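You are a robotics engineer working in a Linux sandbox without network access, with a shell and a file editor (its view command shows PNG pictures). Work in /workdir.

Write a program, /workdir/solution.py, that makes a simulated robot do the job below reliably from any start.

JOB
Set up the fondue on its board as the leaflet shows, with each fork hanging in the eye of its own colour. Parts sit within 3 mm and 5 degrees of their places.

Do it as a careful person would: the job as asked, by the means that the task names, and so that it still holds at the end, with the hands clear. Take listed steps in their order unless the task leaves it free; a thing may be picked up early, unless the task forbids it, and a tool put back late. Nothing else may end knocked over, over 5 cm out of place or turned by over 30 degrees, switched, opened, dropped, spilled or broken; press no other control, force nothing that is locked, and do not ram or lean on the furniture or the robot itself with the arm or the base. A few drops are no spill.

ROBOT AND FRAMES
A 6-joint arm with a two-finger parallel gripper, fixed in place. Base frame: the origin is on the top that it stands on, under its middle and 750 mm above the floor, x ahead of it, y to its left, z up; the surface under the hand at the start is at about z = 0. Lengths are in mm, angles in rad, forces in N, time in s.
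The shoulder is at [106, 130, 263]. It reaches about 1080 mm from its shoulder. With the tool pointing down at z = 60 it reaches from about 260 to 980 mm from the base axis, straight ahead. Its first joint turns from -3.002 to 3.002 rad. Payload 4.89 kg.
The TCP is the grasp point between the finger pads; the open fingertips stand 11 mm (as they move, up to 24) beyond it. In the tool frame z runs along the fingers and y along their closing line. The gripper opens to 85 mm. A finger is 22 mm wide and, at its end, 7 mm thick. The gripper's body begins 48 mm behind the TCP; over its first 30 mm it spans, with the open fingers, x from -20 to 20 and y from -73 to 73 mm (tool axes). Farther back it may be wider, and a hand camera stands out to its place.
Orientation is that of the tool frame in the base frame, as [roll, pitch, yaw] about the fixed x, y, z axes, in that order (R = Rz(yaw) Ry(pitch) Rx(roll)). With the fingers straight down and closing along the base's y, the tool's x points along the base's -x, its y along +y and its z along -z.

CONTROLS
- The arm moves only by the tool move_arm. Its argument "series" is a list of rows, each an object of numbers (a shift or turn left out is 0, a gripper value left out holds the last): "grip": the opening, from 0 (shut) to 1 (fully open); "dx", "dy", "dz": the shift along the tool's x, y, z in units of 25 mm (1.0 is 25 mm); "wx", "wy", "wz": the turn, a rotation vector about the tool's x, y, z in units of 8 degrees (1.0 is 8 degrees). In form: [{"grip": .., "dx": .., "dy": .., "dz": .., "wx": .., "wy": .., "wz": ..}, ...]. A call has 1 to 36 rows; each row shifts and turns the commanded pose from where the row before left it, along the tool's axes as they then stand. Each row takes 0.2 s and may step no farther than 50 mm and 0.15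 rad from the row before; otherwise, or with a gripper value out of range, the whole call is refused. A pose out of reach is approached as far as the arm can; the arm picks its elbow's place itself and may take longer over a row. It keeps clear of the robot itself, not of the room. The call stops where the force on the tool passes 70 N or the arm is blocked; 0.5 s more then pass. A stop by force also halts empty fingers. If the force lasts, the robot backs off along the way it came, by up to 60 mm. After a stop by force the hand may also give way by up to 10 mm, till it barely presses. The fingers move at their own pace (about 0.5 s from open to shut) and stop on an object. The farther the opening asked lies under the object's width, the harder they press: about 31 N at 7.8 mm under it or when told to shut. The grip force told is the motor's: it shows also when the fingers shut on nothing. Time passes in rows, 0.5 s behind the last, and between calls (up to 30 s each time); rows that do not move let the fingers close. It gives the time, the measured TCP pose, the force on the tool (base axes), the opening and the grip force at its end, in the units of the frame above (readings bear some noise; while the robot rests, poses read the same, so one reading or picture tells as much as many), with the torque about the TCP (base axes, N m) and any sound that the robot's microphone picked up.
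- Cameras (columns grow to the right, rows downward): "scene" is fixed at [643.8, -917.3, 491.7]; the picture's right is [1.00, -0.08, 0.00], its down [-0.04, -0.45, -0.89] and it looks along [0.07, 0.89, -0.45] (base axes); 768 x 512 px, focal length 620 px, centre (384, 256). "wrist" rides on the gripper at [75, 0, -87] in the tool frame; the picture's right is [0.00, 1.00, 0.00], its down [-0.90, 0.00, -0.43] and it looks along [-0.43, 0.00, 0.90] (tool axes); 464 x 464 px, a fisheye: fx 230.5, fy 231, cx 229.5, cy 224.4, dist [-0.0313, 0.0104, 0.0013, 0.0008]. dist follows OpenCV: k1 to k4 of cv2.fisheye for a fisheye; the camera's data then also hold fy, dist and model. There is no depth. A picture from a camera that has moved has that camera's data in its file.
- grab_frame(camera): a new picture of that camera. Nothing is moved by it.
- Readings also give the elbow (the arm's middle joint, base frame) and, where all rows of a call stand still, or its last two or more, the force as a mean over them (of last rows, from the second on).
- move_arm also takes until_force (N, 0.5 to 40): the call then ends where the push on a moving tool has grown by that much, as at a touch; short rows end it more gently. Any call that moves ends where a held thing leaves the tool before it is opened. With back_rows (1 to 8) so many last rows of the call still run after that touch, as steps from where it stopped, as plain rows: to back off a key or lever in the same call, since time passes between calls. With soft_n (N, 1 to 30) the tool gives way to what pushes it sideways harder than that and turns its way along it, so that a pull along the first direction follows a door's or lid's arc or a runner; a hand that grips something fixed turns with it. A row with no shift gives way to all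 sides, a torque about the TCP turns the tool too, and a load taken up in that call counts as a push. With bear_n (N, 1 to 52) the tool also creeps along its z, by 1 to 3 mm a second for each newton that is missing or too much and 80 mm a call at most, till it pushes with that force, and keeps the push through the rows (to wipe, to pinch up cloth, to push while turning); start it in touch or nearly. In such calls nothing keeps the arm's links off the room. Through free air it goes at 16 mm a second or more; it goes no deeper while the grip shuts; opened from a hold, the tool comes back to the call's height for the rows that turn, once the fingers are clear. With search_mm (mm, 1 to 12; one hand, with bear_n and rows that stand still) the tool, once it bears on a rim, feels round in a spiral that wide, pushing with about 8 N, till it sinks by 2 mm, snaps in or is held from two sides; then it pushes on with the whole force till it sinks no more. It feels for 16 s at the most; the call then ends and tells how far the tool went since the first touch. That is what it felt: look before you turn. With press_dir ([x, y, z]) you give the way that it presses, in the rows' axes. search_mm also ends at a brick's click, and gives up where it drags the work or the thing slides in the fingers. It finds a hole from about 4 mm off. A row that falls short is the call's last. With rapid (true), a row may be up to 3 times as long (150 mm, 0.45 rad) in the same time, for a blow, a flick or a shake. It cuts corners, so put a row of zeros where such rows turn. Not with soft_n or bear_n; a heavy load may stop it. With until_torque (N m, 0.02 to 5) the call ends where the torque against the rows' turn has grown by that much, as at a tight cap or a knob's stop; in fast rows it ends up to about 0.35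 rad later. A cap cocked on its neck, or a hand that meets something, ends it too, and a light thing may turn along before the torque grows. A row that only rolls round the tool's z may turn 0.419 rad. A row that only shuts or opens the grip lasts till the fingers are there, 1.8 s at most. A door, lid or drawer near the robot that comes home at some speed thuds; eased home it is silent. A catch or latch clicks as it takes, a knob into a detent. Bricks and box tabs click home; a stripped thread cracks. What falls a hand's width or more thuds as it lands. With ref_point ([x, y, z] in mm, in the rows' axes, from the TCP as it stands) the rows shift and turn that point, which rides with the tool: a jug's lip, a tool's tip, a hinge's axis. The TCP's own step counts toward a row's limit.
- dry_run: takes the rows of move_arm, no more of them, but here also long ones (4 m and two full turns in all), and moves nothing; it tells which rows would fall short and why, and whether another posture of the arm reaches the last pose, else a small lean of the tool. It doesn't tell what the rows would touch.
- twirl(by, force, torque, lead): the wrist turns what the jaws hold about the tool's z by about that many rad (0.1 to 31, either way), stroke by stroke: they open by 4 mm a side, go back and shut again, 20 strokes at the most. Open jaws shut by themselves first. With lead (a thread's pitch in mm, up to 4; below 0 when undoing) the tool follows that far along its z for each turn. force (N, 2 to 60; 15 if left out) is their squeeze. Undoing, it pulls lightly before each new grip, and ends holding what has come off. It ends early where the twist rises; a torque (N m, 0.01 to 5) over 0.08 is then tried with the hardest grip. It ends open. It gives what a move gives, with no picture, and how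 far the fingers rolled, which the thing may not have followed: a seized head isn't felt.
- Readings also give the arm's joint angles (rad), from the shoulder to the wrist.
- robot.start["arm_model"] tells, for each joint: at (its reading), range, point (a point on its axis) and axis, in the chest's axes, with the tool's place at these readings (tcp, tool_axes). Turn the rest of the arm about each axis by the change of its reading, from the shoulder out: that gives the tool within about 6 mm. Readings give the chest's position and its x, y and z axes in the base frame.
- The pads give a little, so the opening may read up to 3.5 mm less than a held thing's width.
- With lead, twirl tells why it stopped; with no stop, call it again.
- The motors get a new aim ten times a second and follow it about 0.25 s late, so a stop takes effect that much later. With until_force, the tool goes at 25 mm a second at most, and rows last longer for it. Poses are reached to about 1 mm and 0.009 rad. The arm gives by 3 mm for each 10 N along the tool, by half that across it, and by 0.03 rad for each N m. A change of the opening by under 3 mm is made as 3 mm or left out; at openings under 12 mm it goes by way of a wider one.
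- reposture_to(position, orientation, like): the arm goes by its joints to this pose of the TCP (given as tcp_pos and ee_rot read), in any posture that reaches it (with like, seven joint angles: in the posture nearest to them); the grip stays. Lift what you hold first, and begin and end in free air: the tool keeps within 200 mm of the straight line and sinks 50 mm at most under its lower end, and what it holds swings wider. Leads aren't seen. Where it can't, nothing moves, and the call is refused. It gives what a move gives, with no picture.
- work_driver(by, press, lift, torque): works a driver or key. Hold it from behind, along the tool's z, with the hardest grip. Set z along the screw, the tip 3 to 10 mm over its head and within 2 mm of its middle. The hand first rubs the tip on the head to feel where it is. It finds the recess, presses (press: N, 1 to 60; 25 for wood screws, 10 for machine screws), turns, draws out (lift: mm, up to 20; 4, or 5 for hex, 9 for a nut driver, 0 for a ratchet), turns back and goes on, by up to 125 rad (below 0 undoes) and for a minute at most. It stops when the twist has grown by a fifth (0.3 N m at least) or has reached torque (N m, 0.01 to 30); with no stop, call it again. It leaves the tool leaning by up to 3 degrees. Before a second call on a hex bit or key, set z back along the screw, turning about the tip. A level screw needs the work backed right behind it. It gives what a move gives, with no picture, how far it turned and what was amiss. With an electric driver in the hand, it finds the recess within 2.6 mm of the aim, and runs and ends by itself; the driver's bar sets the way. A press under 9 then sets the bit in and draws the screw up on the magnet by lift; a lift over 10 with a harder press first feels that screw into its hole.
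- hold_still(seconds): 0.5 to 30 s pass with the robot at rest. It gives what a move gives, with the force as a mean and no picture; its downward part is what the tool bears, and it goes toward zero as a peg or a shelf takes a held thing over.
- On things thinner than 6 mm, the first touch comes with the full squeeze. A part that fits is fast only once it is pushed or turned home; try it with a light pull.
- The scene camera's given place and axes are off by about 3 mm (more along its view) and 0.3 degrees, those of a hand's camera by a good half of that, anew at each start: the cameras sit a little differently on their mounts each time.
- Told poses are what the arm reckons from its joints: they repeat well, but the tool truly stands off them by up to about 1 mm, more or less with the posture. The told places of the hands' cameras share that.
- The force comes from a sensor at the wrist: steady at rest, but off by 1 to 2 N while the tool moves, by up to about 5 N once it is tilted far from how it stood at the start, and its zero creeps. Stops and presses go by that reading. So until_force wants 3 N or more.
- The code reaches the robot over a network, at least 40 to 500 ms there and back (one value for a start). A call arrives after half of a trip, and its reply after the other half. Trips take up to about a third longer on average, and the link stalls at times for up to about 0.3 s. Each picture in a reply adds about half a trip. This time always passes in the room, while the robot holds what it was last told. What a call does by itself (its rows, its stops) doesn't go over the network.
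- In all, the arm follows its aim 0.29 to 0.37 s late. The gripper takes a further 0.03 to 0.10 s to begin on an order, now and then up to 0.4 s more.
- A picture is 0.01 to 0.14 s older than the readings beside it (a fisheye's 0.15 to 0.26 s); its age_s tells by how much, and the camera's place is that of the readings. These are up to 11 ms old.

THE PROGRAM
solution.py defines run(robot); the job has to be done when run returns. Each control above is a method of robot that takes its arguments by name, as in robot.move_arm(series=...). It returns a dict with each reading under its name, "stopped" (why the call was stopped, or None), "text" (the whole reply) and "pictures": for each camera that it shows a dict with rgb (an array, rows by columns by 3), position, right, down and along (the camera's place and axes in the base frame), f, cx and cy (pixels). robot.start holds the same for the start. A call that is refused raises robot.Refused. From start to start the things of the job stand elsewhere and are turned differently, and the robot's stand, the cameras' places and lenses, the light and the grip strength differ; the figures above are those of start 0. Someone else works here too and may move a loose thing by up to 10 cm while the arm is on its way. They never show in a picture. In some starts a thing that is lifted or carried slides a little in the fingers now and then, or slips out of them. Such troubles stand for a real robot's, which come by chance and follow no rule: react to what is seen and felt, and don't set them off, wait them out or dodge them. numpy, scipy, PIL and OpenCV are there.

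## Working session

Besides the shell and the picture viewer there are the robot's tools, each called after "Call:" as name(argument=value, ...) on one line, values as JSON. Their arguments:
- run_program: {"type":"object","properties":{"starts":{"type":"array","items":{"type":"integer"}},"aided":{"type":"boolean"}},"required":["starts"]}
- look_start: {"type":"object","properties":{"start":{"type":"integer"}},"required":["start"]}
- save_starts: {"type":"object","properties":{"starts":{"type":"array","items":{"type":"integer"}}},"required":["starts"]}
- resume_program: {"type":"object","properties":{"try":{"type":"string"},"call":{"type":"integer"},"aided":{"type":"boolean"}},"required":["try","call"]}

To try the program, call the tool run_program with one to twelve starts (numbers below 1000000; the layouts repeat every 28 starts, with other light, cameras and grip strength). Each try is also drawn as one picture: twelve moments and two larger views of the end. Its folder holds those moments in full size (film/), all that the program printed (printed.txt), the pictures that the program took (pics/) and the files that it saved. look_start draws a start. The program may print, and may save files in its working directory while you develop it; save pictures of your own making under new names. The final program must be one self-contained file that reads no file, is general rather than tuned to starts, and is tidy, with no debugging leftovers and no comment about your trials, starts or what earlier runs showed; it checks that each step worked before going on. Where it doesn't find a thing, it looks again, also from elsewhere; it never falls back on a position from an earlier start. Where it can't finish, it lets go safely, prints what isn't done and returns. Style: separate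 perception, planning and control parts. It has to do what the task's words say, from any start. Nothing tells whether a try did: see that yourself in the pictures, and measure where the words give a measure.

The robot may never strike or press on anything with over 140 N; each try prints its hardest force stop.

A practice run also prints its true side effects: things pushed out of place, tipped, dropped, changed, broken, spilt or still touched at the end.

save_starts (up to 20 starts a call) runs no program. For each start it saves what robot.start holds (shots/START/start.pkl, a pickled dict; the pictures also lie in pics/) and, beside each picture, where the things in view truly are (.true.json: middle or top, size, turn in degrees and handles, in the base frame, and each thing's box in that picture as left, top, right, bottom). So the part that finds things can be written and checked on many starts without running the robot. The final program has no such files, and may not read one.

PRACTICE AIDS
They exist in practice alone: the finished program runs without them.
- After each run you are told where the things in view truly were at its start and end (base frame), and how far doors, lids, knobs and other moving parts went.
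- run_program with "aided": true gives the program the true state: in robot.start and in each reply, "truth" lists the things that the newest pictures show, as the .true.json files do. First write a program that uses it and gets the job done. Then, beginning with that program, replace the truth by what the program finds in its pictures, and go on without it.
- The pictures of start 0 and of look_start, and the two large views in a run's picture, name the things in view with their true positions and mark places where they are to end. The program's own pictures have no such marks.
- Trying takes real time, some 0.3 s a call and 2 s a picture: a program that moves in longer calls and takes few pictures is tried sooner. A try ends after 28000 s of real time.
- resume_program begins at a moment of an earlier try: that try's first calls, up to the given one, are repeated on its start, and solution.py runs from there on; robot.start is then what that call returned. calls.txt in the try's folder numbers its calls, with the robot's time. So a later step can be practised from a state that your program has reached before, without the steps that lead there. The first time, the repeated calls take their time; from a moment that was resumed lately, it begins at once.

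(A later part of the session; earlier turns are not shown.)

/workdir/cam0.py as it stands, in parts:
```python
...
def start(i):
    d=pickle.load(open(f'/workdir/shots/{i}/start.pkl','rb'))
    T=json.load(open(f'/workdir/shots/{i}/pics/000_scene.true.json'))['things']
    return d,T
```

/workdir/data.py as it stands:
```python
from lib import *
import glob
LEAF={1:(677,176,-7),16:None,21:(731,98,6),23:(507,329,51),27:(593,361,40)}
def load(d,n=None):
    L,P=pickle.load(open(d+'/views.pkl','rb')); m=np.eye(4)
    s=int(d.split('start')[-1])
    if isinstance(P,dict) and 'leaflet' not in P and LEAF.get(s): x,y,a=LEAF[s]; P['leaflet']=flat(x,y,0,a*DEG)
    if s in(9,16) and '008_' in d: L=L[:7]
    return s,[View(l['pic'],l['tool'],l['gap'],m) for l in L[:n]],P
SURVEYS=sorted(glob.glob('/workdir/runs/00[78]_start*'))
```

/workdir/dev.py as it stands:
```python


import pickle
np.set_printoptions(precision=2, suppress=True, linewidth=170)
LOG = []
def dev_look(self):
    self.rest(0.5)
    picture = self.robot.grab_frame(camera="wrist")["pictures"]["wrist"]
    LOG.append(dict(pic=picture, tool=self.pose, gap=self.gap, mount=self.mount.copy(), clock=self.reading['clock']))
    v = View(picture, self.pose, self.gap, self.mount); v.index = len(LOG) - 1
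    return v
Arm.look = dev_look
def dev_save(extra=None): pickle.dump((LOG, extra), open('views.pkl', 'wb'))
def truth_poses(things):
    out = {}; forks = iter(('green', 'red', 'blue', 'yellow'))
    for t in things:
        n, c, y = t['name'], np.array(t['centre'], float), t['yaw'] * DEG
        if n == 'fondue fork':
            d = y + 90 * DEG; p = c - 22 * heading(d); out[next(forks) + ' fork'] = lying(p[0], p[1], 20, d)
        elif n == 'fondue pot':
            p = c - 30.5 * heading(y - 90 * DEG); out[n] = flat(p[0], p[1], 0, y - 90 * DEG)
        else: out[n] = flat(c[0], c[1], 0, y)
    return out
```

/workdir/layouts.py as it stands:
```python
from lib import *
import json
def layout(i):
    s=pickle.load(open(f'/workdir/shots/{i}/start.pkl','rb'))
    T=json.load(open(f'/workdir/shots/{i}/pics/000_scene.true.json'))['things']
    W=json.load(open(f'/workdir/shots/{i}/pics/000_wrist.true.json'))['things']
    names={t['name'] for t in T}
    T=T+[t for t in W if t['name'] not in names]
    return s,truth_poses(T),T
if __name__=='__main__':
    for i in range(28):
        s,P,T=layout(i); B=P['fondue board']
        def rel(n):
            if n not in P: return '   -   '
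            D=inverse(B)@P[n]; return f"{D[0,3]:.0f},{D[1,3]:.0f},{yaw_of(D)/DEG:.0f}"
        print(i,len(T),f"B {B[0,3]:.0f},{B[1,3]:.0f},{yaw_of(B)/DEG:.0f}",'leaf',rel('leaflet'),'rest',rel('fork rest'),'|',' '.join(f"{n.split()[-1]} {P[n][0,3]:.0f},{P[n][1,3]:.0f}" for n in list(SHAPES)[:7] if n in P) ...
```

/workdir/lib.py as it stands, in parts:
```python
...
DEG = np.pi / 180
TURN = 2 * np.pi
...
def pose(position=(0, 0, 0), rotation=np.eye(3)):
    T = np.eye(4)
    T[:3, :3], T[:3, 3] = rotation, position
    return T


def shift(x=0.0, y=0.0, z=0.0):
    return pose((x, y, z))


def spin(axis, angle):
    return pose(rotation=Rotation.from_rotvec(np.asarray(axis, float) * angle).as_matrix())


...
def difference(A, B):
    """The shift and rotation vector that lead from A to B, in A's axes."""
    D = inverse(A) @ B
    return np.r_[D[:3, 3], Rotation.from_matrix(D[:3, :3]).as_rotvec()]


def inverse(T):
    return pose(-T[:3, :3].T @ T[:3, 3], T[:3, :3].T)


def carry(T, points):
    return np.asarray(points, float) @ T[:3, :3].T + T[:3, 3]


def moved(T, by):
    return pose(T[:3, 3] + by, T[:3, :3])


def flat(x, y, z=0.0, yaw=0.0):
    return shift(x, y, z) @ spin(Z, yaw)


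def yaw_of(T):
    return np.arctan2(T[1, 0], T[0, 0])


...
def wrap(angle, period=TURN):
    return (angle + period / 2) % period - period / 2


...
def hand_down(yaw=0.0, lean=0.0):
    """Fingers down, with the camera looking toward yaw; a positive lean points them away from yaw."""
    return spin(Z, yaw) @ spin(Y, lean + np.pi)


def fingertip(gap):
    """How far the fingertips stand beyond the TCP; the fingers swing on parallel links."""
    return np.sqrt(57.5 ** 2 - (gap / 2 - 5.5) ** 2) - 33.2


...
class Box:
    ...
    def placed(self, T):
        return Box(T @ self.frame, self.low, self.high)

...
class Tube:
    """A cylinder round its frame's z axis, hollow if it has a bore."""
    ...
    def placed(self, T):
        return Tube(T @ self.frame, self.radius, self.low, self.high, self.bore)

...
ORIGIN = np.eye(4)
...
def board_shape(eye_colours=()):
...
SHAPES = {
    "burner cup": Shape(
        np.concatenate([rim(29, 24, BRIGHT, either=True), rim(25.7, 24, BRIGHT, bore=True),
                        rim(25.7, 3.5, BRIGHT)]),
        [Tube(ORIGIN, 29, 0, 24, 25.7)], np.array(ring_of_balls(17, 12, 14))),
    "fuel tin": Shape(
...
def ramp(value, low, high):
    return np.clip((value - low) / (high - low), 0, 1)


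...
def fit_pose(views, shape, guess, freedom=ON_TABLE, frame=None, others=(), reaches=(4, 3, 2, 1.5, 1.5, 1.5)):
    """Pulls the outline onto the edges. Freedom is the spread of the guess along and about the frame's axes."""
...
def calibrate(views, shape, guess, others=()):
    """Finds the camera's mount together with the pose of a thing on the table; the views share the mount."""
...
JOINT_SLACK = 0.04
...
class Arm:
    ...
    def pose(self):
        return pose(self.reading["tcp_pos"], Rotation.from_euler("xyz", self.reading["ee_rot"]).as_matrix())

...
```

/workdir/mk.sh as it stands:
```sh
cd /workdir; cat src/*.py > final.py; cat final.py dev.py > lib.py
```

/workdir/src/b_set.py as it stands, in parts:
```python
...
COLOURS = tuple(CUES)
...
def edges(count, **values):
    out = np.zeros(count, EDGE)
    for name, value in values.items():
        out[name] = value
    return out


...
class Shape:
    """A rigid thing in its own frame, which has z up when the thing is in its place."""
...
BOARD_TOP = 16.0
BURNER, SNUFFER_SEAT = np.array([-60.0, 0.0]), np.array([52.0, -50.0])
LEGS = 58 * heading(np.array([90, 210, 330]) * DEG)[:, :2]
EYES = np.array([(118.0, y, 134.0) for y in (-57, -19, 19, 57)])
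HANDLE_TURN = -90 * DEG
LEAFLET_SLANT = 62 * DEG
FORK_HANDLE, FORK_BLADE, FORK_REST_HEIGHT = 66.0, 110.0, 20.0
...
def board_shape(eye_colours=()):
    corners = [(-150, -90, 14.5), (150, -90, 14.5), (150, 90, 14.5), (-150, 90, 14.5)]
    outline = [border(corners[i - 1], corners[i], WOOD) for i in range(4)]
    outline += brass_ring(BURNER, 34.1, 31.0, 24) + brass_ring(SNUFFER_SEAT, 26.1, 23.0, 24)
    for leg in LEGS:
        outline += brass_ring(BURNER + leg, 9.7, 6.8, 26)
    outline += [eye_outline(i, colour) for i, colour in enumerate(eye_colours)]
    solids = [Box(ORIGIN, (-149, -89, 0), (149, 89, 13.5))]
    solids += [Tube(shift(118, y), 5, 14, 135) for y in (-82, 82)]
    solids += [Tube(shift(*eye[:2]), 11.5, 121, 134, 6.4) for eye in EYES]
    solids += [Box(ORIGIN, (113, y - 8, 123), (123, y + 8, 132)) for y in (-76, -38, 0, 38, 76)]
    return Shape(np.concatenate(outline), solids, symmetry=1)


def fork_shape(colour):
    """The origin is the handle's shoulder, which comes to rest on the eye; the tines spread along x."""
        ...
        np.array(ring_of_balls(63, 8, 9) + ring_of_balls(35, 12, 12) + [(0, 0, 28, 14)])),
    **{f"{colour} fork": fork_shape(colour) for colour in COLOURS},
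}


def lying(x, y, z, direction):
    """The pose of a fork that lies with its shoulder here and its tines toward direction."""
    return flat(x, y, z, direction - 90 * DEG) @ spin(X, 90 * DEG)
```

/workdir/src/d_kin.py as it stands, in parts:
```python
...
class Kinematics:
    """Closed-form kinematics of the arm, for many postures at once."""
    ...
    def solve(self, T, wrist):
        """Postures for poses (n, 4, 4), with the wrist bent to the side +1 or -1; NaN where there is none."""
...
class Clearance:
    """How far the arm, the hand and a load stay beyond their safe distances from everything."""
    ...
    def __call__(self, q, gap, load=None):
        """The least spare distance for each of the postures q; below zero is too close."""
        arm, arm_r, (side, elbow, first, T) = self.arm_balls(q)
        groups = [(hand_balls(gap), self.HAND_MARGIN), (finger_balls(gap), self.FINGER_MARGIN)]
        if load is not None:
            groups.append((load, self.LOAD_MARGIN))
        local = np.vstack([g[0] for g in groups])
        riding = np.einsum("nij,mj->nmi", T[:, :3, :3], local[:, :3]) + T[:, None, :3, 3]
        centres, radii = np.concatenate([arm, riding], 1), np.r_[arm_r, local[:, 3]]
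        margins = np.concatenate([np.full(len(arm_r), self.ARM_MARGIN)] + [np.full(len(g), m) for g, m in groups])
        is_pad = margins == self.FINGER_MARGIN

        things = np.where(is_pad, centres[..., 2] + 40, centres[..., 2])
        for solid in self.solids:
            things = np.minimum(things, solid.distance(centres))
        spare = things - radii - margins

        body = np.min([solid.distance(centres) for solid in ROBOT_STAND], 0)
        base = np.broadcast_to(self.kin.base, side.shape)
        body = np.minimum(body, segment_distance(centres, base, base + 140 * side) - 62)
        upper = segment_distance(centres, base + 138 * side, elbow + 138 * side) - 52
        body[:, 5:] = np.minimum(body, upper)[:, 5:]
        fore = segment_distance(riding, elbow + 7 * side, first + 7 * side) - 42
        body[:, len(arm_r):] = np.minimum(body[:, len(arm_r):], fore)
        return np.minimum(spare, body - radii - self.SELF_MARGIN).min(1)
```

View /workdir/v/a.png

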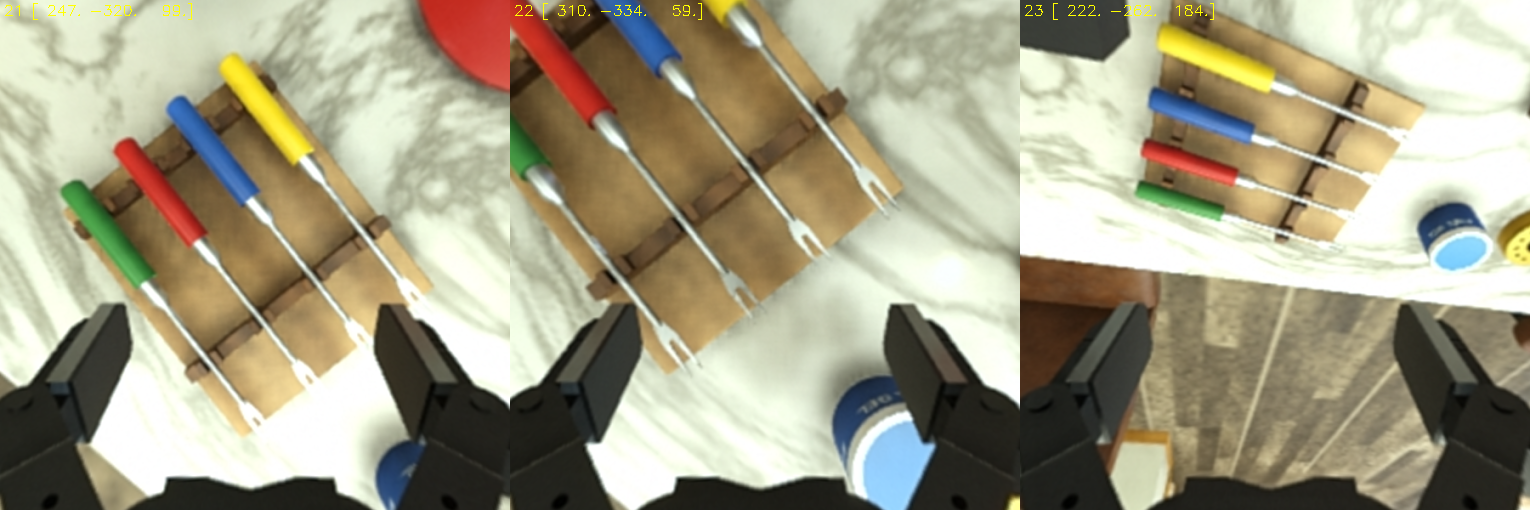

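```bash
cd /workdir && cat > t5.py <<'EOF'
from data import *
import time
EC=('red','yellow','green','blue')
rng=np.random.default_rng(0)
for d in SURVEYS:
    s,V,P=load(d); t=time.time()
    B=P['fondue board']; sh=board_shape(EC)
    f=fit_pose(V[:6],sh,B@flat(4,-3,0,0.03))
    others=[x.placed(P[n]) for n in SHAPES if n in P for x in SHAPES[n].solids]
    line=f"{s} fan fit {difference(B,f.pose)[[0,1]]} {difference(B,f.pose)[5]/DEG:.1f} sup {f.support:.2f}/{f.points}"
    T=calibrate(V[6:] if len(V)>7 else V,sh,f.pose,others)
    m=difference(ORIGIN,V[0].mount)
    print(line,'| cal',difference(B,T)[:3],f"{difference(B,T)[5]/DEG:.1f}",'mount',m[:3],m[3:]/DEG,f'{time.time()-t:.1f}s')
    out=[]
    for v in V[6:]:
        g=fit_pose([v],sh,T,others=others); out.append(f"{difference(T,g.pose)[:2]} {g.support:.2f}")
    print('    single',' '.join(out))
    out=[]
    for n in SHAPES:
        if n not in P: continue
        oth=[x.placed(P[k]) for k in SHAPES if k in P and k!=n for x in SHAPES[k].solids]+[x.placed(B) for x in sh.solids]
        g=fit_pose(V[:6],SHAPES[n],moved(P[n],(3,-3,0)),others=oth)
        out.append(f"{n.split()[0 if 'fork' in n else -1]} {np.linalg.norm((g.pose-P[n])[:2,3]):.1f}/{wrap(yaw_of(g.pose)-yaw_of(P[n]))/DEG:.0f}/{g.support:.2f}")
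    print('    ',' '.join(out))
EOF
python t5.py
```

```text
11 fan fit [-2.04 -0.88] 0.3 sup 0.69/1706 | cal [-0.43 -0.06  0.55] 0.2 mount [ 0.28 -0.75  1.04] [-0.17  0.17  0.03] 0.3s
    single [-0.21 -0.14] 0.98 [ 0.11 -0.03] 0.80 [0.03 0.17] 0.88 [0.06 0.12] 0.83
     cup 2.7/-0/0.66 tin 1.1/0/0.62 ring 0.1/-0/0.90 snuffer 1.0/-0/0.83 stand 0.6/0/0.95 pot 0.4/-0/0.66 lid 0.7/-0/0.92 red 0.5/0/0.70 yellow 0.8/-0/0.71 green 1.1/-0/0.71 blue 1.5/-1/0.66
2 fan fit [ 1.82 -2.3 ] -0.1 sup 0.78/2100 | cal [ 0.31 -0.64 -0.39] -0.4 mount [ 0.79 -2.09 -1.13] [-0.04  0.06  0.02] 0.3s
    single [-0.11  0.19] 0.98 [-0.09 -0.04] 0.84 [-0.03  0.02] 0.78 [ 0.18 -0.25] 0.84
     cup 2.9/0/0.55 tin 1.2/-0/0.53 ring 0.4/0/0.74 snuffer 1.9/1/0.65 stand 1.5/-0/0.83 pot 1.0/-0/0.60 lid 1.3/-0/0.84 red 1.1/0/0.66 yellow 0.8/-0/0.64 green 1.2/0/0.71 blue 0.3/-0/0.65
1 fan fit [1.36 2.98] -0.3 sup 0.46/2192 | cal [-0.23  0.43  0.  ] -0.4 mount [ 1.82  0.12 -0.54] [-0.09  0.11  0.16] 0.3s
    single [0.03 0.15] 0.90 [ 0.01 -0.12] 0.86 [0.05 0.09] 0.73 [-0.15 -0.09] 0.64
     cup 2.5/-0/0.49 tin 2.2/0/0.55 ring 1.9/0/0.53 snuffer 0.7/2/0.48 stand 1.1/-1/0.79 pot 1.2/-0/0.53 lid 1.5/-0/0.83 red 1.0/0/0.66 yellow 2.3/0/0.58 green 1.4/-0/0.70 blue 1.5/-0/0.66
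12 fan fit [-0.8   0.74] 0.0 sup 0.59/1863 | cal [-0.25  0.44 -0.77] -0.1 mount [ 0.24 -0.29 -3.05] [-0.05  0.02 -0.12] 0.3s
    single [0.2  0.01] 0.92 [-0.03 -0.17] 0.91 [0.12 0.07] 0.82 [-0.6   0.07] 0.76
     cup 2.6/-0/0.58 tin 0.3/-0/0.65 ring 0.5/0/0.88 snuffer 0.2/-8/0.74 stand 1.0/-0/0.89 pot 1.0/-0/0.56 lid 0.6/-0/0.91 red 0.9/0/0.71 yellow 0.9/0/0.75 green 0.7/0/0.74 blue 1.3/0/0.78
16 fan fit [-1.69 -0.22] 0.0 sup 0.71/1243 | cal [ 0.91 -0.49  0.48] -0.1 mount [1.49 2.48 2.31] [ 0.05 -0.04  0.07] 0.5s
    single [-1.01 -0.94] 0.17
     cup 0.7/-0/0.62 tin 2.6/-0/0.67 ring 1.9/-0/0.93 snuffer 1.7/1/0.68 stand 1.1/-0/0.88 pot 1.3/-0/0.56 lid 2.0/-0/0.89 red 3.0/2/0.53 yellow 2.7/0/0.73 green 3.4/1/0.58 blue 2.7/1/0.71
21 fan fit [ 0.13 -2.42] -0.4 sup 0.75/2190 | cal [-0.38 -0.6   0.09] -0.4 mount [ 0.19 -1.93 -0.17] [-0.11  0.2   0.1 ] 0.3s
    single [-0.17 -0.03] 0.98 [-0.05 -0.06] 0.88 [0.   0.01] 0.88 [0.2  0.04] 0.94
     cup 3.0/-0/0.60 tin 0.2/-0/0.72 ring 0.7/0/0.92 snuffer 0.4/-2/0.78 stand 0.6/-0/0.90 pot 0.8/-0/0.68 lid 1.7/-0/0.91 red 1.2/-0/0.77 yellow 1.3/-0/0.79 green 0.9/-0/0.83 blue 0.8/-0/0.80
23 fan fit [-1.29  1.31] 0.4 sup 0.84/1582 | cal [ 0.22  0.01 -0.08] 0.3 mount [-0.24  0.06 -0.98] [-0.3   0.05  0.11] 0.4s
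    single [-0.06  0.19] 0.98 [-0.06  0.08] 0.82 [-0.08 -0.05] 0.94 [ 0.16 -0.29] 0.85
     cup 2.5/0/0.65 tin 0.6/-0/0.57 ring 0.6/-0/0.73 snuffer 0.5/-0/0.84 stand 0.6/0/0.93 pot 1.1/-1/0.54 lid 0.2/-0/0.82 red 0.7/-0/0.74 yellow 1.5/-0/0.70 green 0.5/-0/0.71 blue 1.1/-1/0.75
25 fan fit [-2.32  1.4 ] 0.3 sup 0.65/1237 | cal [-0.53  0.4  -0.53] 0.5 mount [-0.29 -2.42 -3.19] [-0.14 -0.06 -0.01] 0.3s
    single [ 0.32 -0.19] 0.91 [-0.08  0.09] 0.97 [-0.11 -0.13] 0.87 [-0.42  0.38] 0.73
     cup 3.1/-0/0.56 tin 0.6/0/0.54 ring 1.9/0/0.48 snuffer 0.6/1/0.45 stand 0.8/-0/0.88 pot 2.7/1/0.42 lid 0.2/-0/0.80 red 0.8/0/0.76 yellow 0.9/-1/0.55 green 0.5/-0/0.70 blue 1.0/-0/0.76
27 fan fit [-2.01 -0.16] 0.3 sup 0.85/1387 | cal [1.49 0.07 0.14] 0.3 mount [2.09 1.09 0.44] [-0.23  0.07  0.01] 0.3s
    single [-0.04  0.2 ] 0.98 [-0.    0.18] 0.84 [-0.11 -0.06] 0.85 [ 0.13 -0.43] 0.92
     cup 0.9/-0/0.63 tin 0.8/-0/0.63 ring 2.2/-0/0.62 snuffer 1.4/-1/0.71 stand 1.9/-0/0.91 pot 1.4/-1/0.67 lid 1.6/-0/0.79 red 1.6/-0/0.76 yellow 1.9/-0/0.73 green 1.4/-0/0.73 blue 1.4/-0/0.76
9 fan fit [1.65 0.84] -0.4 sup 0.69/1296 | cal [-0.4   0.44  0.63] -0.4 mount [0.79 0.6  1.66] [-0.07  0.09 -0.04] 0.5s
    single [0.72 0.83] 0.07
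     cup 2.1/-0/0.64 tin 0.4/0/0.72 ring 0.8/0/0.96 snuffer 0.5/-0/0.76 stand 1.2/0/0.87 pot 0.7/-0/0.74 lid 0.8/-0/0.89 red 2.2/1/0.62 yellow 4.3/0/0.68 green 3.0/1/0.56 blue 2.6/0/0.65
```

```bash
cd /workdir && python - <<'EOF'
import re
p='src/b_set.py'; s=open(p).read()
s=s.replace('''    solids = [Box(ORIGIN, (-149, -89, 0), (149, 89, 13.5))]
''','''    solids = [Box(ORIGIN, (-149, -89, 0), (149, 89, 13.5))]
    solids += [Tube(shift(*BURNER), 34, 14, 23.5, 31), Tube(shift(*SNUFFER_SEAT), 26, 14, 23.5, 23)]
    solids += [Tube(shift(*(BURNER + leg)), 9.6, 14, 25.5, 6.8) for leg in LEGS]
''')
s=s.replace('''    **{f"{colour} fork": fork_shape(colour) for colour in COLOURS},
}
''','''    **{f"{colour} fork": fork_shape(colour) for colour in COLOURS},
    "fork rest": Shape(edges(0), [Box(ORIGIN, (-63, -72, 0), (107, 72, 5))]
                       + [Box(shift(x), (-5, -72, 0), (5, 72, 24)) for x in (-42, 55)]),
    "leaflet": Shape(edges(0), [Box(shift(0, -27, 133) @ spin(X, LEAFLET_SLANT), (-222, -155, -8), (222, 160, 12)),
                                Box(ORIGIN, (-215, 0, 0), (215, 105, 200))]),
}
BOARD = "fondue board"
FORKS = [f"{colour} fork" for colour in COLOURS]
''')
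open(p,'w').write(s)
EOF
cat > src/e2_grasp.py <<'EOF'


# ======================================================================================
# Planning: holds
# ======================================================================================

@dataclass
class Part:
    """How a part is taken and where it goes."""
    width: float  # of what the fingers close on
    height: float  # of the pads' lowest corner over the part's foot
    seat: np.ndarray  # its pose on the board
    entry: float  # how far it sinks from first meeting its seat
    hover: float  # the height over its seat at which it is brought in
    radius: float = 0.0  # of the hold from the part's axis, where it is taken by its wall
    play: float = 22.0  # how much wider than the part the fingers open


PARTS = {
    "burner cup": Part(58, 11, flat(*BURNER, BOARD_TOP), 8, 45),
    "fuel tin": Part(48, 25, flat(*BURNER, 19.5), 21, 55),
    "flame ring": Part(57, 3, flat(*BURNER, 55.5), 4, 40),
    "snuffer": Part(17.5, 15, flat(*SNUFFER_SEAT, BOARD_TOP), 8, 45),
    "iron stand": Part(18, 66, flat(*BURNER, BOARD_TOP), 10, 85, radius=55),
    "fondue pot": Part(5, 44, flat(*BURNER, 98, HANDLE_TURN), 6, 45, radius=67.5, play=28),
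    "pot lid": Part(25, 23, flat(*BURNER, 166), 5, 40),
    **{fork: Part(14, -9, ORIGIN, FORK_BLADE, FORK_BLADE + 28, play=15) for fork in FORKS},
}
PAD_HALF_WIDTH, BACK_OFF, LIFT = 11.0, 85.0, 30.0


def pinch(width, lean):
    """The pose of a tool whose pads close along y on the z axis and reach down to z = 0."""
    tip = fingertip(width)
    T = hand_down(0, lean) @ shift(0.7 * PAD_HALF_WIDTH * np.clip(lean / (30 * DEG), -1, 1), 0, -tip)
    return moved(T, -Z * carry(T, [(-PAD_HALF_WIDTH, 0, tip), (PAD_HALF_WIDTH, 0, tip)])[:, 2].min())


def holds(name):
    """The ways to hold a part: each is a cost and the tool's pose in the part's frame."""
    part = PARTS[name]
    if name in FORKS:
        behind_shoulder = inverse(lying(0, 0, 0, 0)) @ flat(-20, 0, part.height, np.pi)
        return [(0.03 * abs(lean - 42), behind_shoulder @ pinch(part.width, lean * DEG)) for lean in (15, 25, 35, 45)]
    if not part.radius:
        return [(0.04 * abs(lean), shift(z=part.height) @ pinch(part.width, lean * DEG))
                for lean in (0, 15, -15, 25, -25, 35, 45)]
    if SHAPES[name].symmetry == 3:
        places = [(0.0, angle) for angle in (0, 30, 60)]
    else:
        places = [(0.8 * abs(np.sin(angle * DEG)), angle) for angle in range(60, 301, 30)]
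    return [(cost + 0.06 * abs(lean), spin(Z, angle * DEG) @ flat(part.radius, 0, part.height, side * 90 * DEG)
             @ pinch(part.width, lean * DEG)) for cost, angle in places for side in (-1, 1) for lean in (0, 15, -15)]


def like_poses(name, T):
    """The poses in which the part looks the same as at T."""
    count = 36 if name in FORKS or not SHAPES[name].symmetry else SHAPES[name].symmetry
    return np.array([T @ spin(Z, k * TURN / count) for k in range(count)])


def stance_costs(clearance, tools, wrist, gap, rise):
    """For each tool pose, the posture and what it costs to come and go along the tool's axis and from above."""
    kin, above = clearance.kin, tools.copy()
    above[:, 2, 3] += rise
    stations = [tools, tools @ shift(z=-BACK_OFF / 2), tools @ shift(z=-BACK_OFF), (tools + above) / 2, above]
    q = np.array([kin.solve(T, wrist) for T in stations])
    slack = kin.slack(q).min(0)
    usable = (slack > JOINT_SLACK) & (np.nan_to_num(np.abs(q - q[0])).max((0, 2)) < 1.0)
    spare = np.full(len(tools), -1.0)
    if usable.any():
        spare[usable] = clearance(q[:, usable].reshape(-1, 6), gap).reshape(len(q), -1).min(0)
    cost = 2.0 * ramp(spare, 12, 0) + 1.5 * ramp(slack, 0.3, 0) + 0.1 * np.abs(q[0, :, 5])
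    return q[0], np.where(spare >= 0, cost, np.inf)


@dataclass
class Transfer:
    cost: float
    hold: np.ndarray  # the tool's pose in the part's frame
    source: np.ndarray
    target: np.ndarray
    wrist: int


def plan_transfers(kin, world, name, wrists=(1, -1)):
    """Ways to take the part from where it is to its seat, the best first."""
    part, others = PARTS[name], world.solids(name)
    sources, targets = like_poses(name, world.poses[name]), like_poses(name, world.seat(name))
    at_source, at_target = (Clearance(kin, others + [s.placed(T[0]) for s in SHAPES[name].solids])
                            for T in (sources, targets))
    found = []
    for wrist in wrists:
        for cost, hold in holds(name):
            takes = sources @ hold
            q_take, take_cost = stance_costs(at_source, takes, wrist, part.width + part.play, LIFT)
            if np.isinf(take_cost).all():
                continue
            q_put, put_cost = stance_costs(at_target, targets @ hold, wrist, part.width + part.play / 2, part.hover)
            total = (take_cost + 4 * np.abs(takes[:, 2, 1]))[:, None] + put_cost + cost + (wrist < 0)
            total += 0.15 * np.nan_to_num(np.abs(q_take[:, None] - q_put)).max(-1)
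            for i in np.argsort(total.min(1))[:4]:
                j = total[i].argmin()
                if np.isfinite(total[i, j]):
                    found.append(Transfer(total[i, j], hold, sources[i], targets[j], wrist))
    return sorted(found, key=lambda transfer: transfer.cost)
EOF
cat > src/c0_world.py <<'EOF'


class World:
    """Where things are believed to be."""

    def __init__(self):
        self.shapes = {**SHAPES, BOARD: board_shape()}
        self.poses, self.eye_colours, self.seated = {}, [], []

    def solids(self, *without):
        return [solid.placed(T) for name, T in self.poses.items() if name not in without
                for solid in self.shapes[name].solids]

    def seat(self, name):
        if name in FORKS:
            return self.poses[BOARD] @ pose(EYES[self.eye_colours.index(name.split()[0])])
        return self.poses[BOARD] @ PARTS[name].seat
EOF
python - <<'EOF'
p='/workdir/src/d_kin.py'; s=open(p).read()
s=s.replace("spare = things - radii - margins\n","spare = (things - radii - margins) * np.where(is_pad, 5, 1)\n")
open(p,'w').write(s)
EOF
cat >> dev.py <<'EOF'
def truth_world(things):
    w = World(); P = truth_poses(things); w.eye_colours = ['red', 'yellow', 'green', 'blue']
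    w.shapes[BOARD] = board_shape(w.eye_colours)
    F = [P[f] for f in FORKS if f in P]
    if F:
        c = np.mean([f[:3, 3] for f in F], 0); P['fork rest'] = flat(c[0], c[1], 0, np.arctan2(-F[0][1, 2], -F[0][0, 2]))
    if 'leaflet' not in P:
        B = P[BOARD]; a = yaw_of(B); a = a if abs(wrap(a - 20 * DEG)) < 90 * DEG else a + np.pi
        P['leaflet'] = flat(B[0, 3], B[1, 3], 0, a) @ flat(130, 285, 0, -5 * DEG)
    w.poses = P
    return w
EOF
cat > t6.py <<'EOF'
from layouts import *
import time,sys
for i in (map(int,sys.argv[1:]) if sys.argv[1:] else range(28)):
    s,P,T=layout(i); w=truth_world(T); kin=Kinematics(s); out=[]; t=time.time()
    for n in PARTS:
        if n not in w.poses: out.append(n+' missing'); continue
        c=plan_transfers(kin,w,n)
        pos=[x for x in c if x.wrist>0]
        lab=n.split()[0 if n in FORKS else -1]
        if not c: out.append(f'{lab} NONE'); w.poses[n]=w.seat(n); continue
        b=c[0]; tk=b.source@b.hold
        out.append(f"{lab} {b.cost:.1f}/{np.arccos(-tk[2,2])/DEG:.0f}"+('' if b.wrist>0 else f'F({pos[0].cost:.1f})' if pos else 'F(only)'))
        w.poses[n]=b.target
    print(i,' '.join(out),f'{time.time()-t:.0f}s',flush=True)
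EOF
sh mk.sh; python t6.py
```

```text
0 cup 3.1/35 tin 0.1/0 ring 0.1/0 snuffer 0.3/0 stand 1.0/0 pot 2.6/nan lid 0.2/0 red 2.1/25 yellow 2.0/35 green 2.1/35 blue 2.1/35 3s
1 cup 2.1/35 tin 0.1/0 ring 0.1/0 snuffer 0.5/0 stand 0.9/0 pot 2.3/0 lid 1.1/15 red 4.2/15F(5.1) yellow NONE green 3.4/27 blue 6.0/25 2s
2 cup 1.5/25 tin 0.1/0 ring 0.1/0 snuffer 0.4/0 stand 1.0/0 pot 2.4/0 lid 2.2/25 red 5.0/45F(only) yellow NONE green 4.6/35F(only) blue 4.8/45F(only) 2s
3 cup 0.9/15 tin 0.1/0 ring 0.1/0 snuffer 0.2/nan stand 1.0/0 pot 2.4/0 lid 1.3/25 red 5.1/45F(only) yellow NONE green 3.9/35F(only) blue 4.9/45F(only) 2s
4 cup NONE tin 0.1/0 ring 0.1/0 snuffer 0.3/0 stand 1.0/0 pot 2.4/0 lid 0.3/0 red 2.1/25 yellow 2.0/35 green 1.9/25 blue 1.8/25 2s
5 cup 0.2/nan tin 0.1/0 ring 0.1/0 snuffer 0.3/0 stand 1.0/0 pot 2.4/0 lid 1.1/25 red 4.9/45F(only) yellow 4.5/45F(only) green 3.8/35F(only) blue 4.7/45F(only) 3s
6 cup 0.9/15 tin 0.1/0 ring 0.1/0 snuffer 0.3/0 stand 1.1/0 pot 2.3/0 lid 1.9/35 red NONE yellow NONE green 4.5/45F(only) blue NONE 2s
7 cup NONE tin 0.0/0 ring 0.1/0 snuffer 0.3/nan stand 1.0/0 pot 2.4/0 lid 0.1/0 red 2.1/25 yellow 2.0/35 green 2.1/35 blue 2.1/35 3s
8 cup 0.3/0 tin 0.1/0 ring 0.1/0 snuffer 0.2/0 stand 0.9/0 pot 2.4/0 lid 1.5/35 red 3.6/15F(4.8) yellow NONE green 3.3/25F(4.5) blue 4.8/45F(only) 3s
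9 cup 3.0/35 tin 0.1/0 ring 0.1/nan snuffer 0.4/0 stand 1.1/0 pot 2.3/0 lid 0.1/0 red 2.0/25 yellow 3.2/45 green 2.3/25 blue 2.4/35 3s
10 cup 1.4/25 tin 0.1/0 ring 0.1/0 snuffer 0.2/0 stand 1.0/0 pot 2.5/nan lid 1.5/35 red 5.4/18F(only) yellow NONE green 5.7/46F(only) blue NONE 3s
11 cup NONE tin 0.2/0 ring 0.1/0 snuffer 0.3/nan stand 1.1/0 pot 2.4/0 lid 0.7/15 red 2.1/25 yellow 2.0/35 green 1.9/25 blue 1.9/25 2s
12 cup 1.3/25 tin 0.1/0 ring 0.1/0 snuffer 0.5/0 stand 1.0/0 pot 2.3/0 lid 1.2/25 red 5.5/15F(6.4) yellow NONE green 3.9/15F(4.5) blue NONE 2s
13 cup 1.6/25 tin 0.0/0 ring 0.1/0 snuffer 0.3/0 stand 1.0/0 pot 2.7/0 lid 0.7/15 red 2.0/25 yellow 2.0/25 green 2.0/25 blue 2.1/25 3s
14 cup 0.9/15 tin 0.1/0 ring 0.1/0 snuffer 0.2/0 stand 1.0/0 pot 3.1/nan lid 1.6/35 red 4.9/45F(only) yellow NONE green 5.1/45F(only) blue NONE 2s
15 cup 0.8/15 tin 0.1/0 ring 0.2/0 snuffer 0.3/0 stand 1.0/0 pot 2.4/0 lid 0.7/15 red 2.1/25 yellow 2.0/35 green 2.1/25 blue 2.1/25 3s
16 cup NONE tin 0.1/0 ring 0.1/nan snuffer 0.3/0 stand 1.1/0 pot 2.4/0 lid 0.6/0 red 3.2/15 yellow 3.7/15 green 2.1/35 blue 3.5/27 2s
17 cup 1.1/15 tin 0.1/0 ring 0.1/nan snuffer 0.3/0 stand 1.0/0 pot 2.8/nan lid 0.1/0 red 2.1/25 yellow 2.1/25 green 2.0/35 blue 1.9/25 3s
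18 cup 2.0/25 tin 0.1/0 ring 0.1/nan snuffer 0.2/nan stand 1.0/0 pot 2.6/0 lid 1.5/35 red 3.8/15F(5.3) yellow NONE green 5.3/27F(only) blue NONE 2s
19 cup 3.6/35 tin 0.1/0 ring 0.1/0 snuffer 0.3/0 stand 1.1/0 pot 2.4/0 lid 0.1/0 red 2.0/25 yellow 2.9/45 green 2.1/35 blue 2.0/35 2s
20 cup 2.0/35 tin 0.1/0 ring 0.1/nan snuffer 0.2/0 stand 1.0/0 pot 2.3/0 lid 1.1/15 red 3.0/25 yellow 3.1/25F(only) green 3.1/25F(3.2) blue 3.2/25F(only) 3s
21 cup 1.3/25 tin 0.1/0 ring 0.1/0 snuffer 0.2/nan stand 1.0/0 pot 2.3/0 lid 0.9/15 red 3.2/25 yellow NONE green 2.9/35 blue 4.4/35F(only) 3s
22 cup NONE tin 0.1/nan ring 0.1/0 snuffer 0.4/nan stand 1.0/0 pot 2.9/nan lid 0.3/0 red 3.4/25F(3.6) yellow 4.1/15F(4.4) green 2.4/25 blue 3.5/15 2s
23 cup 4.8/35 tin 0.3/0 ring 0.1/nan snuffer 0.8/15 stand 1.0/0 pot 2.4/0 lid 0.8/15 red 2.1/25 yellow 2.4/25 green 2.1/35 blue 2.4/35 3s
24 cup 4.2/25 tin 0.1/0 ring 0.1/0 snuffer 0.3/0 stand 1.1/0 pot 2.4/0 lid 0.1/0 red 2.1/25 yellow 2.0/35 green 2.1/35 blue 1.9/25 3s
25 cup 4.2/35 tin 0.1/0 ring 0.0/0 snuffer 0.4/0 stand 1.1/0 pot 2.4/0 lid 0.6/0 red 2.0/25 yellow 2.4/35 green 2.4/25 blue 2.4/25 3s
26 cup NONE tin 0.1/0 ring 0.1/0 snuffer 0.3/0 stand 1.1/0 pot 3.1/0 lid 0.7/15 red 2.0/25 yellow 2.0/35 green 2.0/25 blue 2.0/35 2s
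27 cup NONE tin 0.1/0 ring 0.1/0 snuffer 0.3/0 stand 1.1/nan pot 2.4/0 lid 0.1/0 red 2.1/25 yellow 2.1/25 green 2.0/35 blue 2.0/35 3s/workdir/t6.py:12: RuntimeWarning: invalid value encountered in arccos
  out.append(f"{lab} {b.cost:.1f}/{np.arccos(-tk[2,2])/DEG:.0f}"+('' if b.wrist>0 else f'F({pos[0].cost:.1f})' if pos else 'F(only)'))
```

```bash
cd /workdir && cat > t7.py <<'EOF'
from layouts import *
import time,sys
for i in (4,7,11,16,22,23,25,26,27):
    s,P,T=layout(i); w=truth_world(T); kin=Kinematics(s); n='burner cup'
    cl=Clearance(kin,w.solids()); c=w.poses[n][:2,3]
    az=np.arctan2(c[1],c[0]-60)
    print(i,'r',np.hypot(c[0]-60,c[1]).round(),'stand',np.linalg.norm(w.poses['iron stand'][:2,3]-c).round(),'pot',np.linalg.norm(w.poses['fondue pot'][:2,3]-c).round())
    for wrist in (1,-1):
      for lean in (25,30,35,40,45,55):
        best=[]
        for d in range(-60,61,3):
            tool=flat(*c,11,az+np.pi+d*DEG)@pinch(58,lean*DEG)
            q=np.array([kin.solve(tool@shift(z=-b),wrist)[0] for b in (0,40,85)])
            sl=kin.slack(q).min()
            if sl>-0.06: best.append((round(cl(q,80).min()),d,round(sl,2),round(q[0,2],2)))
        best.sort(reverse=True)
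        if best: print('   ',wrist,lean,[tuple(float(x) for x in b) for b in best[:2]])
EOF
python t7.py; python -c "
import pickle; s=pickle.load(open('/workdir/shots/0/start.pkl','rb')); print(s['arm_model']['range'])"
```

```text
4 r 1047.0 stand 172.0 pot 265.0
    1 35 [(0.0, 3.0, -0.05, 0.1), (0.0, 0.0, -0.06, 0.09)]
    1 40 [(-7.0, -12.0, -0.01, 0.27), (-8.0, -15.0, 0.03, 0.23)]
    1 45 [(-19.0, -12.0, -0.02, 0.39), (-19.0, -15.0, 0.03, 0.36)]
    1 55 [(-41.0, 24.0, 0.26, 0.41), (-42.0, 36.0, -0.04, 0.11)]
7 r 1040.0 stand 166.0 pot 249.0
    1 35 [(3.0, -12.0, -0.01, 0.21), (0.0, -3.0, -0.01, 0.28)]
    1 40 [(-9.0, -3.0, -0.02, 0.43), (-11.0, 0.0, 0.03, 0.44)]
    1 45 [(-14.0, 36.0, 0.03, 0.18), (-18.0, 33.0, 0.12, 0.27)]
    1 55 [(-33.0, 30.0, 0.26, 0.41), (-35.0, 33.0, 0.21, 0.36)]
11 r 1046.0 stand 220.0 pot 225.0
    1 35 [(11.0, 0.0, 0.0, 0.15), (11.0, -3.0, -0.01, 0.14)]
    1 40 [(8.0, -12.0, -0.01, 0.3), (6.0, -15.0, 0.03, 0.26)]
    1 45 [(-6.0, -21.0, 0.12, 0.29), (-8.0, -18.0, 0.07, 0.34)]
    1 55 [(-31.0, 36.0, 0.01, 0.16), (-34.0, -30.0, -0.05, 0.1)]
16 r 1047.0 stand 182.0 pot 237.0
    1 35 [(2.0, 3.0, -0.03, 0.12), (2.0, 0.0, -0.03, 0.12)]
    1 40 [(-5.0, -12.0, -0.01, 0.28), (-7.0, -15.0, 0.03, 0.24)]
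    1 45 [(-18.0, -12.0, -0.02, 0.39), (-19.0, -24.0, 0.05, 0.2)]
    1 55 [(-40.0, 36.0, -0.02, 0.13), (-42.0, 27.0, 0.22, 0.37)]
22 r 1027.0 stand 143.0 pot 152.0
    1 30 [(0.0, 18.0, 0.04, 0.19), (-1.0, 15.0, 0.08, 0.23)]
    1 35 [(-5.0, 12.0, 0.24, 0.44), (-6.0, 9.0, 0.19, 0.45)]
    1 40 [(-4.0, -36.0, -0.02, 0.13), (-5.0, -33.0, 0.09, 0.24)]
    1 45 [(-10.0, -39.0, -0.02, 0.13), (-11.0, -36.0, 0.11, 0.26)]
    1 55 [(-22.0, -18.0, 0.05, 0.6), (-22.0, -21.0, 0.09, 0.57)]
23 r 1025.0 stand 156.0 pot 243.0
    1 30 [(11.0, -12.0, -0.01, 0.25), (9.0, -15.0, 0.04, 0.22)]
    1 35 [(3.0, -12.0, -0.01, 0.44), (2.0, -15.0, 0.04, 0.41)]
    1 40 [(-3.0, -36.0, 0.04, 0.19), (-4.0, -33.0, 0.13, 0.28)]
    1 45 [(-15.0, -33.0, 0.21, 0.36), (-16.0, -30.0, 0.26, 0.42)]
    1 55 [(-44.0, 30.0, 0.41, 0.56), (-44.0, -39.0, 0.07, 0.22)]
25 r 1043.0 stand 165.0 pot 250.0
    1 35 [(13.0, 0.0, 0.04, 0.23), (12.0, -3.0, -0.01, 0.22)]
    1 40 [(5.0, -24.0, -0.02, 0.13), (4.0, 3.0, 0.08, 0.4)]
    1 45 [(4.0, -27.0, 0.06, 0.21), (1.0, -24.0, 0.13, 0.28)]
    1 55 [(-33.0, 18.0, 0.25, 0.52), (-34.0, -12.0, -0.03, 0.52)]
26 r 1044.0 stand 155.0 pot 221.0
    1 35 [(-2.0, 3.0, 0.05, 0.2), (-4.0, 6.0, 0.05, 0.2)]
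    1 40 [(-13.0, 6.0, 0.13, 0.38), (-14.0, 3.0, 0.08, 0.39)]
    1 45 [(-24.0, 6.0, 0.11, 0.48), (-25.0, 9.0, 0.16, 0.47)]
    1 55 [(-39.0, 36.0, 0.05, 0.2), (-39.0, 33.0, 0.14, 0.29)]
27 r 1051.0 stand 165.0 pot 251.0
    1 40 [(-16.0, 18.0, 0.02, 0.17), (-17.0, 21.0, -0.06, 0.09)]
    1 45 [(-27.0, 27.0, 0.02, 0.17), (-27.0, 24.0, 0.09, 0.24)]
    1 55 [(-44.0, 24.0, 0.2, 0.35), (-47.0, 33.0, -0.03, 0.12)]
[[-2.96706, 2.96706], [-1.65806, 1.95477], [0.0, 0.0], [0.03491, 2.86234], [-1.15192, 4.76475], [-2.96706, 2.96706], [-3.05433, 3.05433]]
```

```bash
cd /workdir && cat > t8.py <<'EOF'
from layouts import *
import time,sys
for i in (1,2,3,6,8,10,12,14,18,21):
    s,P,T=layout(i); w=truth_world(T); kin=Kinematics(s); n='yellow fork'
    for k in list(PARTS)[:7]: w.poses[k]=w.seat(k)
    cl=Clearance(kin,w.solids()); F=w.poses[n]
    print(i,'shoulder',F[:2,3].round(),'dir',round(np.arctan2(-F[1,2],-F[0,2])/DEG))
    for cam in (np.pi,0):
      for wrist in (1,-1):
        out=[]
        for lean in (-30,-15,0,15,25,35,45,60):
            best=(-99,0,0)
            for roll in (0,-15,15,-30,30,-45,45):
                tool=F@spin(Z,roll*DEG)@inverse(lying(0,0,0,0))@flat(-20,0,-9,cam)@pinch(14,lean*DEG)
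                q=np.array([kin.solve(T_,wrist)[0] for T_ in (tool,tool@shift(z=-40),tool@shift(z=-85),moved(tool,30*Z))])
                sl=kin.slack(q).min()
                if sl>0.02: best=max(best,(round(cl(q,29).min()-abs(roll)/30),roll,round(float(sl),2)))
            out.append(f"{lean}:{best[0]}@{best[1]}" if best[0]>-99 else f"{lean}:-")
        print('    cam',round(cam),'wrist',wrist,' '.join(out))
EOF
python t8.py
```

```text
1 shoulder [ 194. -228.] dir 12
    cam 3 wrist 1 -30:-8@15 -15:-8@0 0:-15@-15 15:-14@-30 25:-14@-30 35:-24@-30 45:-35@-45 60:-55@-45
    cam 3 wrist -1 -30:-8@15 -15:-7@15 0:-15@-15 15:-14@-30 25:-35@-15 35:-34@-15 45:-34@-15 60:-43@0
    cam 0 wrist 1 -30:-15@-30 -15:-14@-30 0:-15@-15 15:-8@0 25:-9@0 35:-8@15 45:-6@15 60:-8@-15
    cam 0 wrist -1 -30:-35@-15 -15:-14@-30 0:-15@-15 15:-7@15 25:-8@15 35:-8@15 45:-6@15 60:-54@15
2 shoulder [ 134. -282.] dir -9
    cam 3 wrist 1 -30:-1@-15 -15:1@-15 0:-7@-15 15:-18@0 25:-20@0 35:-34@0 45:-58@0 60:-50@-30
    cam 3 wrist -1 -30:-1@-15 -15:1@-15 0:1@-15 15:-23@-15 25:-32@-15 35:-6@-15 45:-11@-15 60:-35@0
    cam 0 wrist 1 -30:-21@0 -15:-18@0 0:-7@-15 15:1@-15 25:0@-15 35:-2@-15 45:3@0 60:-3@-15
    cam 0 wrist -1 -30:-22@-15 -15:-23@-15 0:1@-15 15:1@-15 25:0@-15 35:-2@-15 45:3@0 60:-
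3 shoulder [ 163. -276.] dir -1
    cam 3 wrist 1 -30:-1@0 -15:1@-15 0:1@-15 15:-12@-30 25:-20@0 35:-29@-45 45:-49@-45 60:-52@-45
    cam 3 wrist -1 -30:-1@0 -15:1@-15 0:1@-15 15:1@-15 25:-14@-15 35:-5@-15 45:-11@-15 60:-21@0
    cam 0 wrist 1 -30:-22@0 -15:-12@-30 0:1@-15 15:1@-15 25:0@-15 35:5@0 45:4@0 60:-4@-15
    cam 0 wrist -1 -30:-13@-15 -15:1@-15 0:1@-15 15:1@-15 25:0@-15 35:5@0 45:4@0 60:-
6 shoulder [ 177. -234.] dir -12
    cam 3 wrist 1 -30:-13@30 -15:-15@0 0:-19@-30 15:-30@-45 25:-36@-15 35:-41@-15 45:-54@-15 60:-67@-45
    cam 3 wrist -1 -30:-13@30 -15:-13@30 0:-19@-30 15:-23@-30 25:-28@-30 35:-34@-30 45:-41@-30 60:-52@-15
    cam 0 wrist 1 -30:-38@-15 -15:-30@-45 0:-19@-30 15:-15@0 25:-13@30 35:-12@30 45:-15@15 60:-11@0
    cam 0 wrist -1 -30:-31@-30 -15:-23@-30 0:-19@-30 15:-13@30 25:-13@30 35:-13@30 45:-15@15 60:-
8 shoulder [ 198. -289.] dir 1
    cam 3 wrist 1 -30:10@15 -15:10@0 0:5@0 15:1@-15 25:-11@-30 35:-29@-45 45:-34@-45 60:-56@-45
    cam 3 wrist -1 -30:10@15 -15:10@0 0:5@0 15:1@-15 25:0@-15 35:-2@-15 45:-5@0 60:-9@0
    cam 0 wrist 1 -30:-18@-30 -15:1@-15 0:5@0 15:10@0 25:10@15 35:11@15 45:4@0 60:-13@-30
    cam 0 wrist -1 -30:-1@-15 -15:1@-15 0:5@0 15:10@0 25:10@15 35:11@15 45:2@0 60:-
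10 shoulder [ 216. -240.] dir -12
    cam 3 wrist 1 -30:8@15 -15:10@0 0:1@0 15:-12@-30 25:-23@-15 35:-28@-15 45:-37@-15 60:-56@-15
    cam 3 wrist -1 -30:8@15 -15:10@0 0:5@0 15:-8@-15 25:-15@-30 35:-27@-30 45:-36@-30 60:-54@-30
    cam 0 wrist 1 -30:-28@-15 -15:-12@-30 0:1@-15 15:10@0 25:9@0 35:11@15 45:4@0 60:-4@-15
    cam 0 wrist -1 -30:-21@-30 -15:-12@-30 0:1@-15 15:10@0 25:9@0 35:8@15 45:-36@15 60:-
12 shoulder [ 239. -176.] dir -3
    cam 3 wrist 1 -30:7@15 -15:10@0 0:1@-15 15:-21@-30 25:-29@-45 35:-40@-45 45:-66@-30 60:-77@-45
    cam 3 wrist -1 -30:7@15 -15:10@0 0:10@0 15:-12@-15 25:-33@-30 35:-29@-45 45:-40@-45 60:-59@-45
    cam 0 wrist 1 -30:-44@-45 -15:-30@-45 0:-11@-15 15:10@0 25:8@15 35:11@15 45:9@15 60:-1@0
    cam 0 wrist -1 -30:-44@-45 -15:-33@-15 0:-7@0 15:10@0 25:8@15 35:11@15 45:-8@15 60:-
14 shoulder [ 155. -264.] dir -5
    cam 3 wrist 1 -30:-1@-15 -15:-9@-15 0:-11@-15 15:-12@-30 25:-29@-45 35:-36@0 45:-55@0 60:-55@-45
    cam 3 wrist -1 -30:-1@-15 -15:-9@-15 0:-11@-15 15:-12@-30 25:-35@-15 35:-17@-15 45:-20@-15 60:-35@-15
    cam 0 wrist 1 -30:-38@-45 -15:-12@-30 0:-11@-15 15:-9@-15 25:-4@-15 35:-2@-15 45:-3@0 60:-11@-15
    cam 0 wrist -1 -30:-30@-15 -15:-12@-30 0:-11@-15 15:-9@-15 25:-4@-15 35:-2@-15 45:-3@0 60:-
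18 shoulder [ 271. -159.] dir -2
    cam 3 wrist 1 -30:6@15 -15:10@0 0:1@-15 15:-12@-30 25:-16@-30 35:-33@-45 45:-46@-30 60:-72@-30
    cam 3 wrist -1 -30:6@0 -15:10@0 0:10@0 15:9@0 25:-16@-15 35:-32@-30 45:-47@-45 60:-66@-45
    cam 0 wrist 1 -30:-48@-45 -15:-36@-45 0:-6@-15 15:10@0 25:7@0 35:10@15 45:0@0 60:-20@-30
    cam 0 wrist -1 -30:-48@-45 -15:-29@0 0:-2@0 15:10@0 25:7@0 35:4@0 45:- 60:-
21 shoulder [ 177. -236.] dir 32
    cam 3 wrist 1 -30:-11@-30 -15:-12@-30 0:-17@-30 15:-12@-30 25:-8@-15 35:-14@-15 45:-32@-15 60:-39@-15
    cam 3 wrist -1 -30:-11@-30 -15:-12@-30 0:-17@-30 15:-14@-15 25:-8@-15 35:-19@0 45:-12@0 60:-
    cam 0 wrist 1 -30:-8@-15 -15:-12@-30 0:-17@-30 15:-12@-30 25:-11@-30 35:-10@-15 45:-8@-15 60:-12@0
    cam 0 wrist -1 -30:-8@-15 -15:-14@-15 0:-17@-30 15:-12@-30 25:-11@-30 35:-10@-15 45:-13@0 60:-14@30
```

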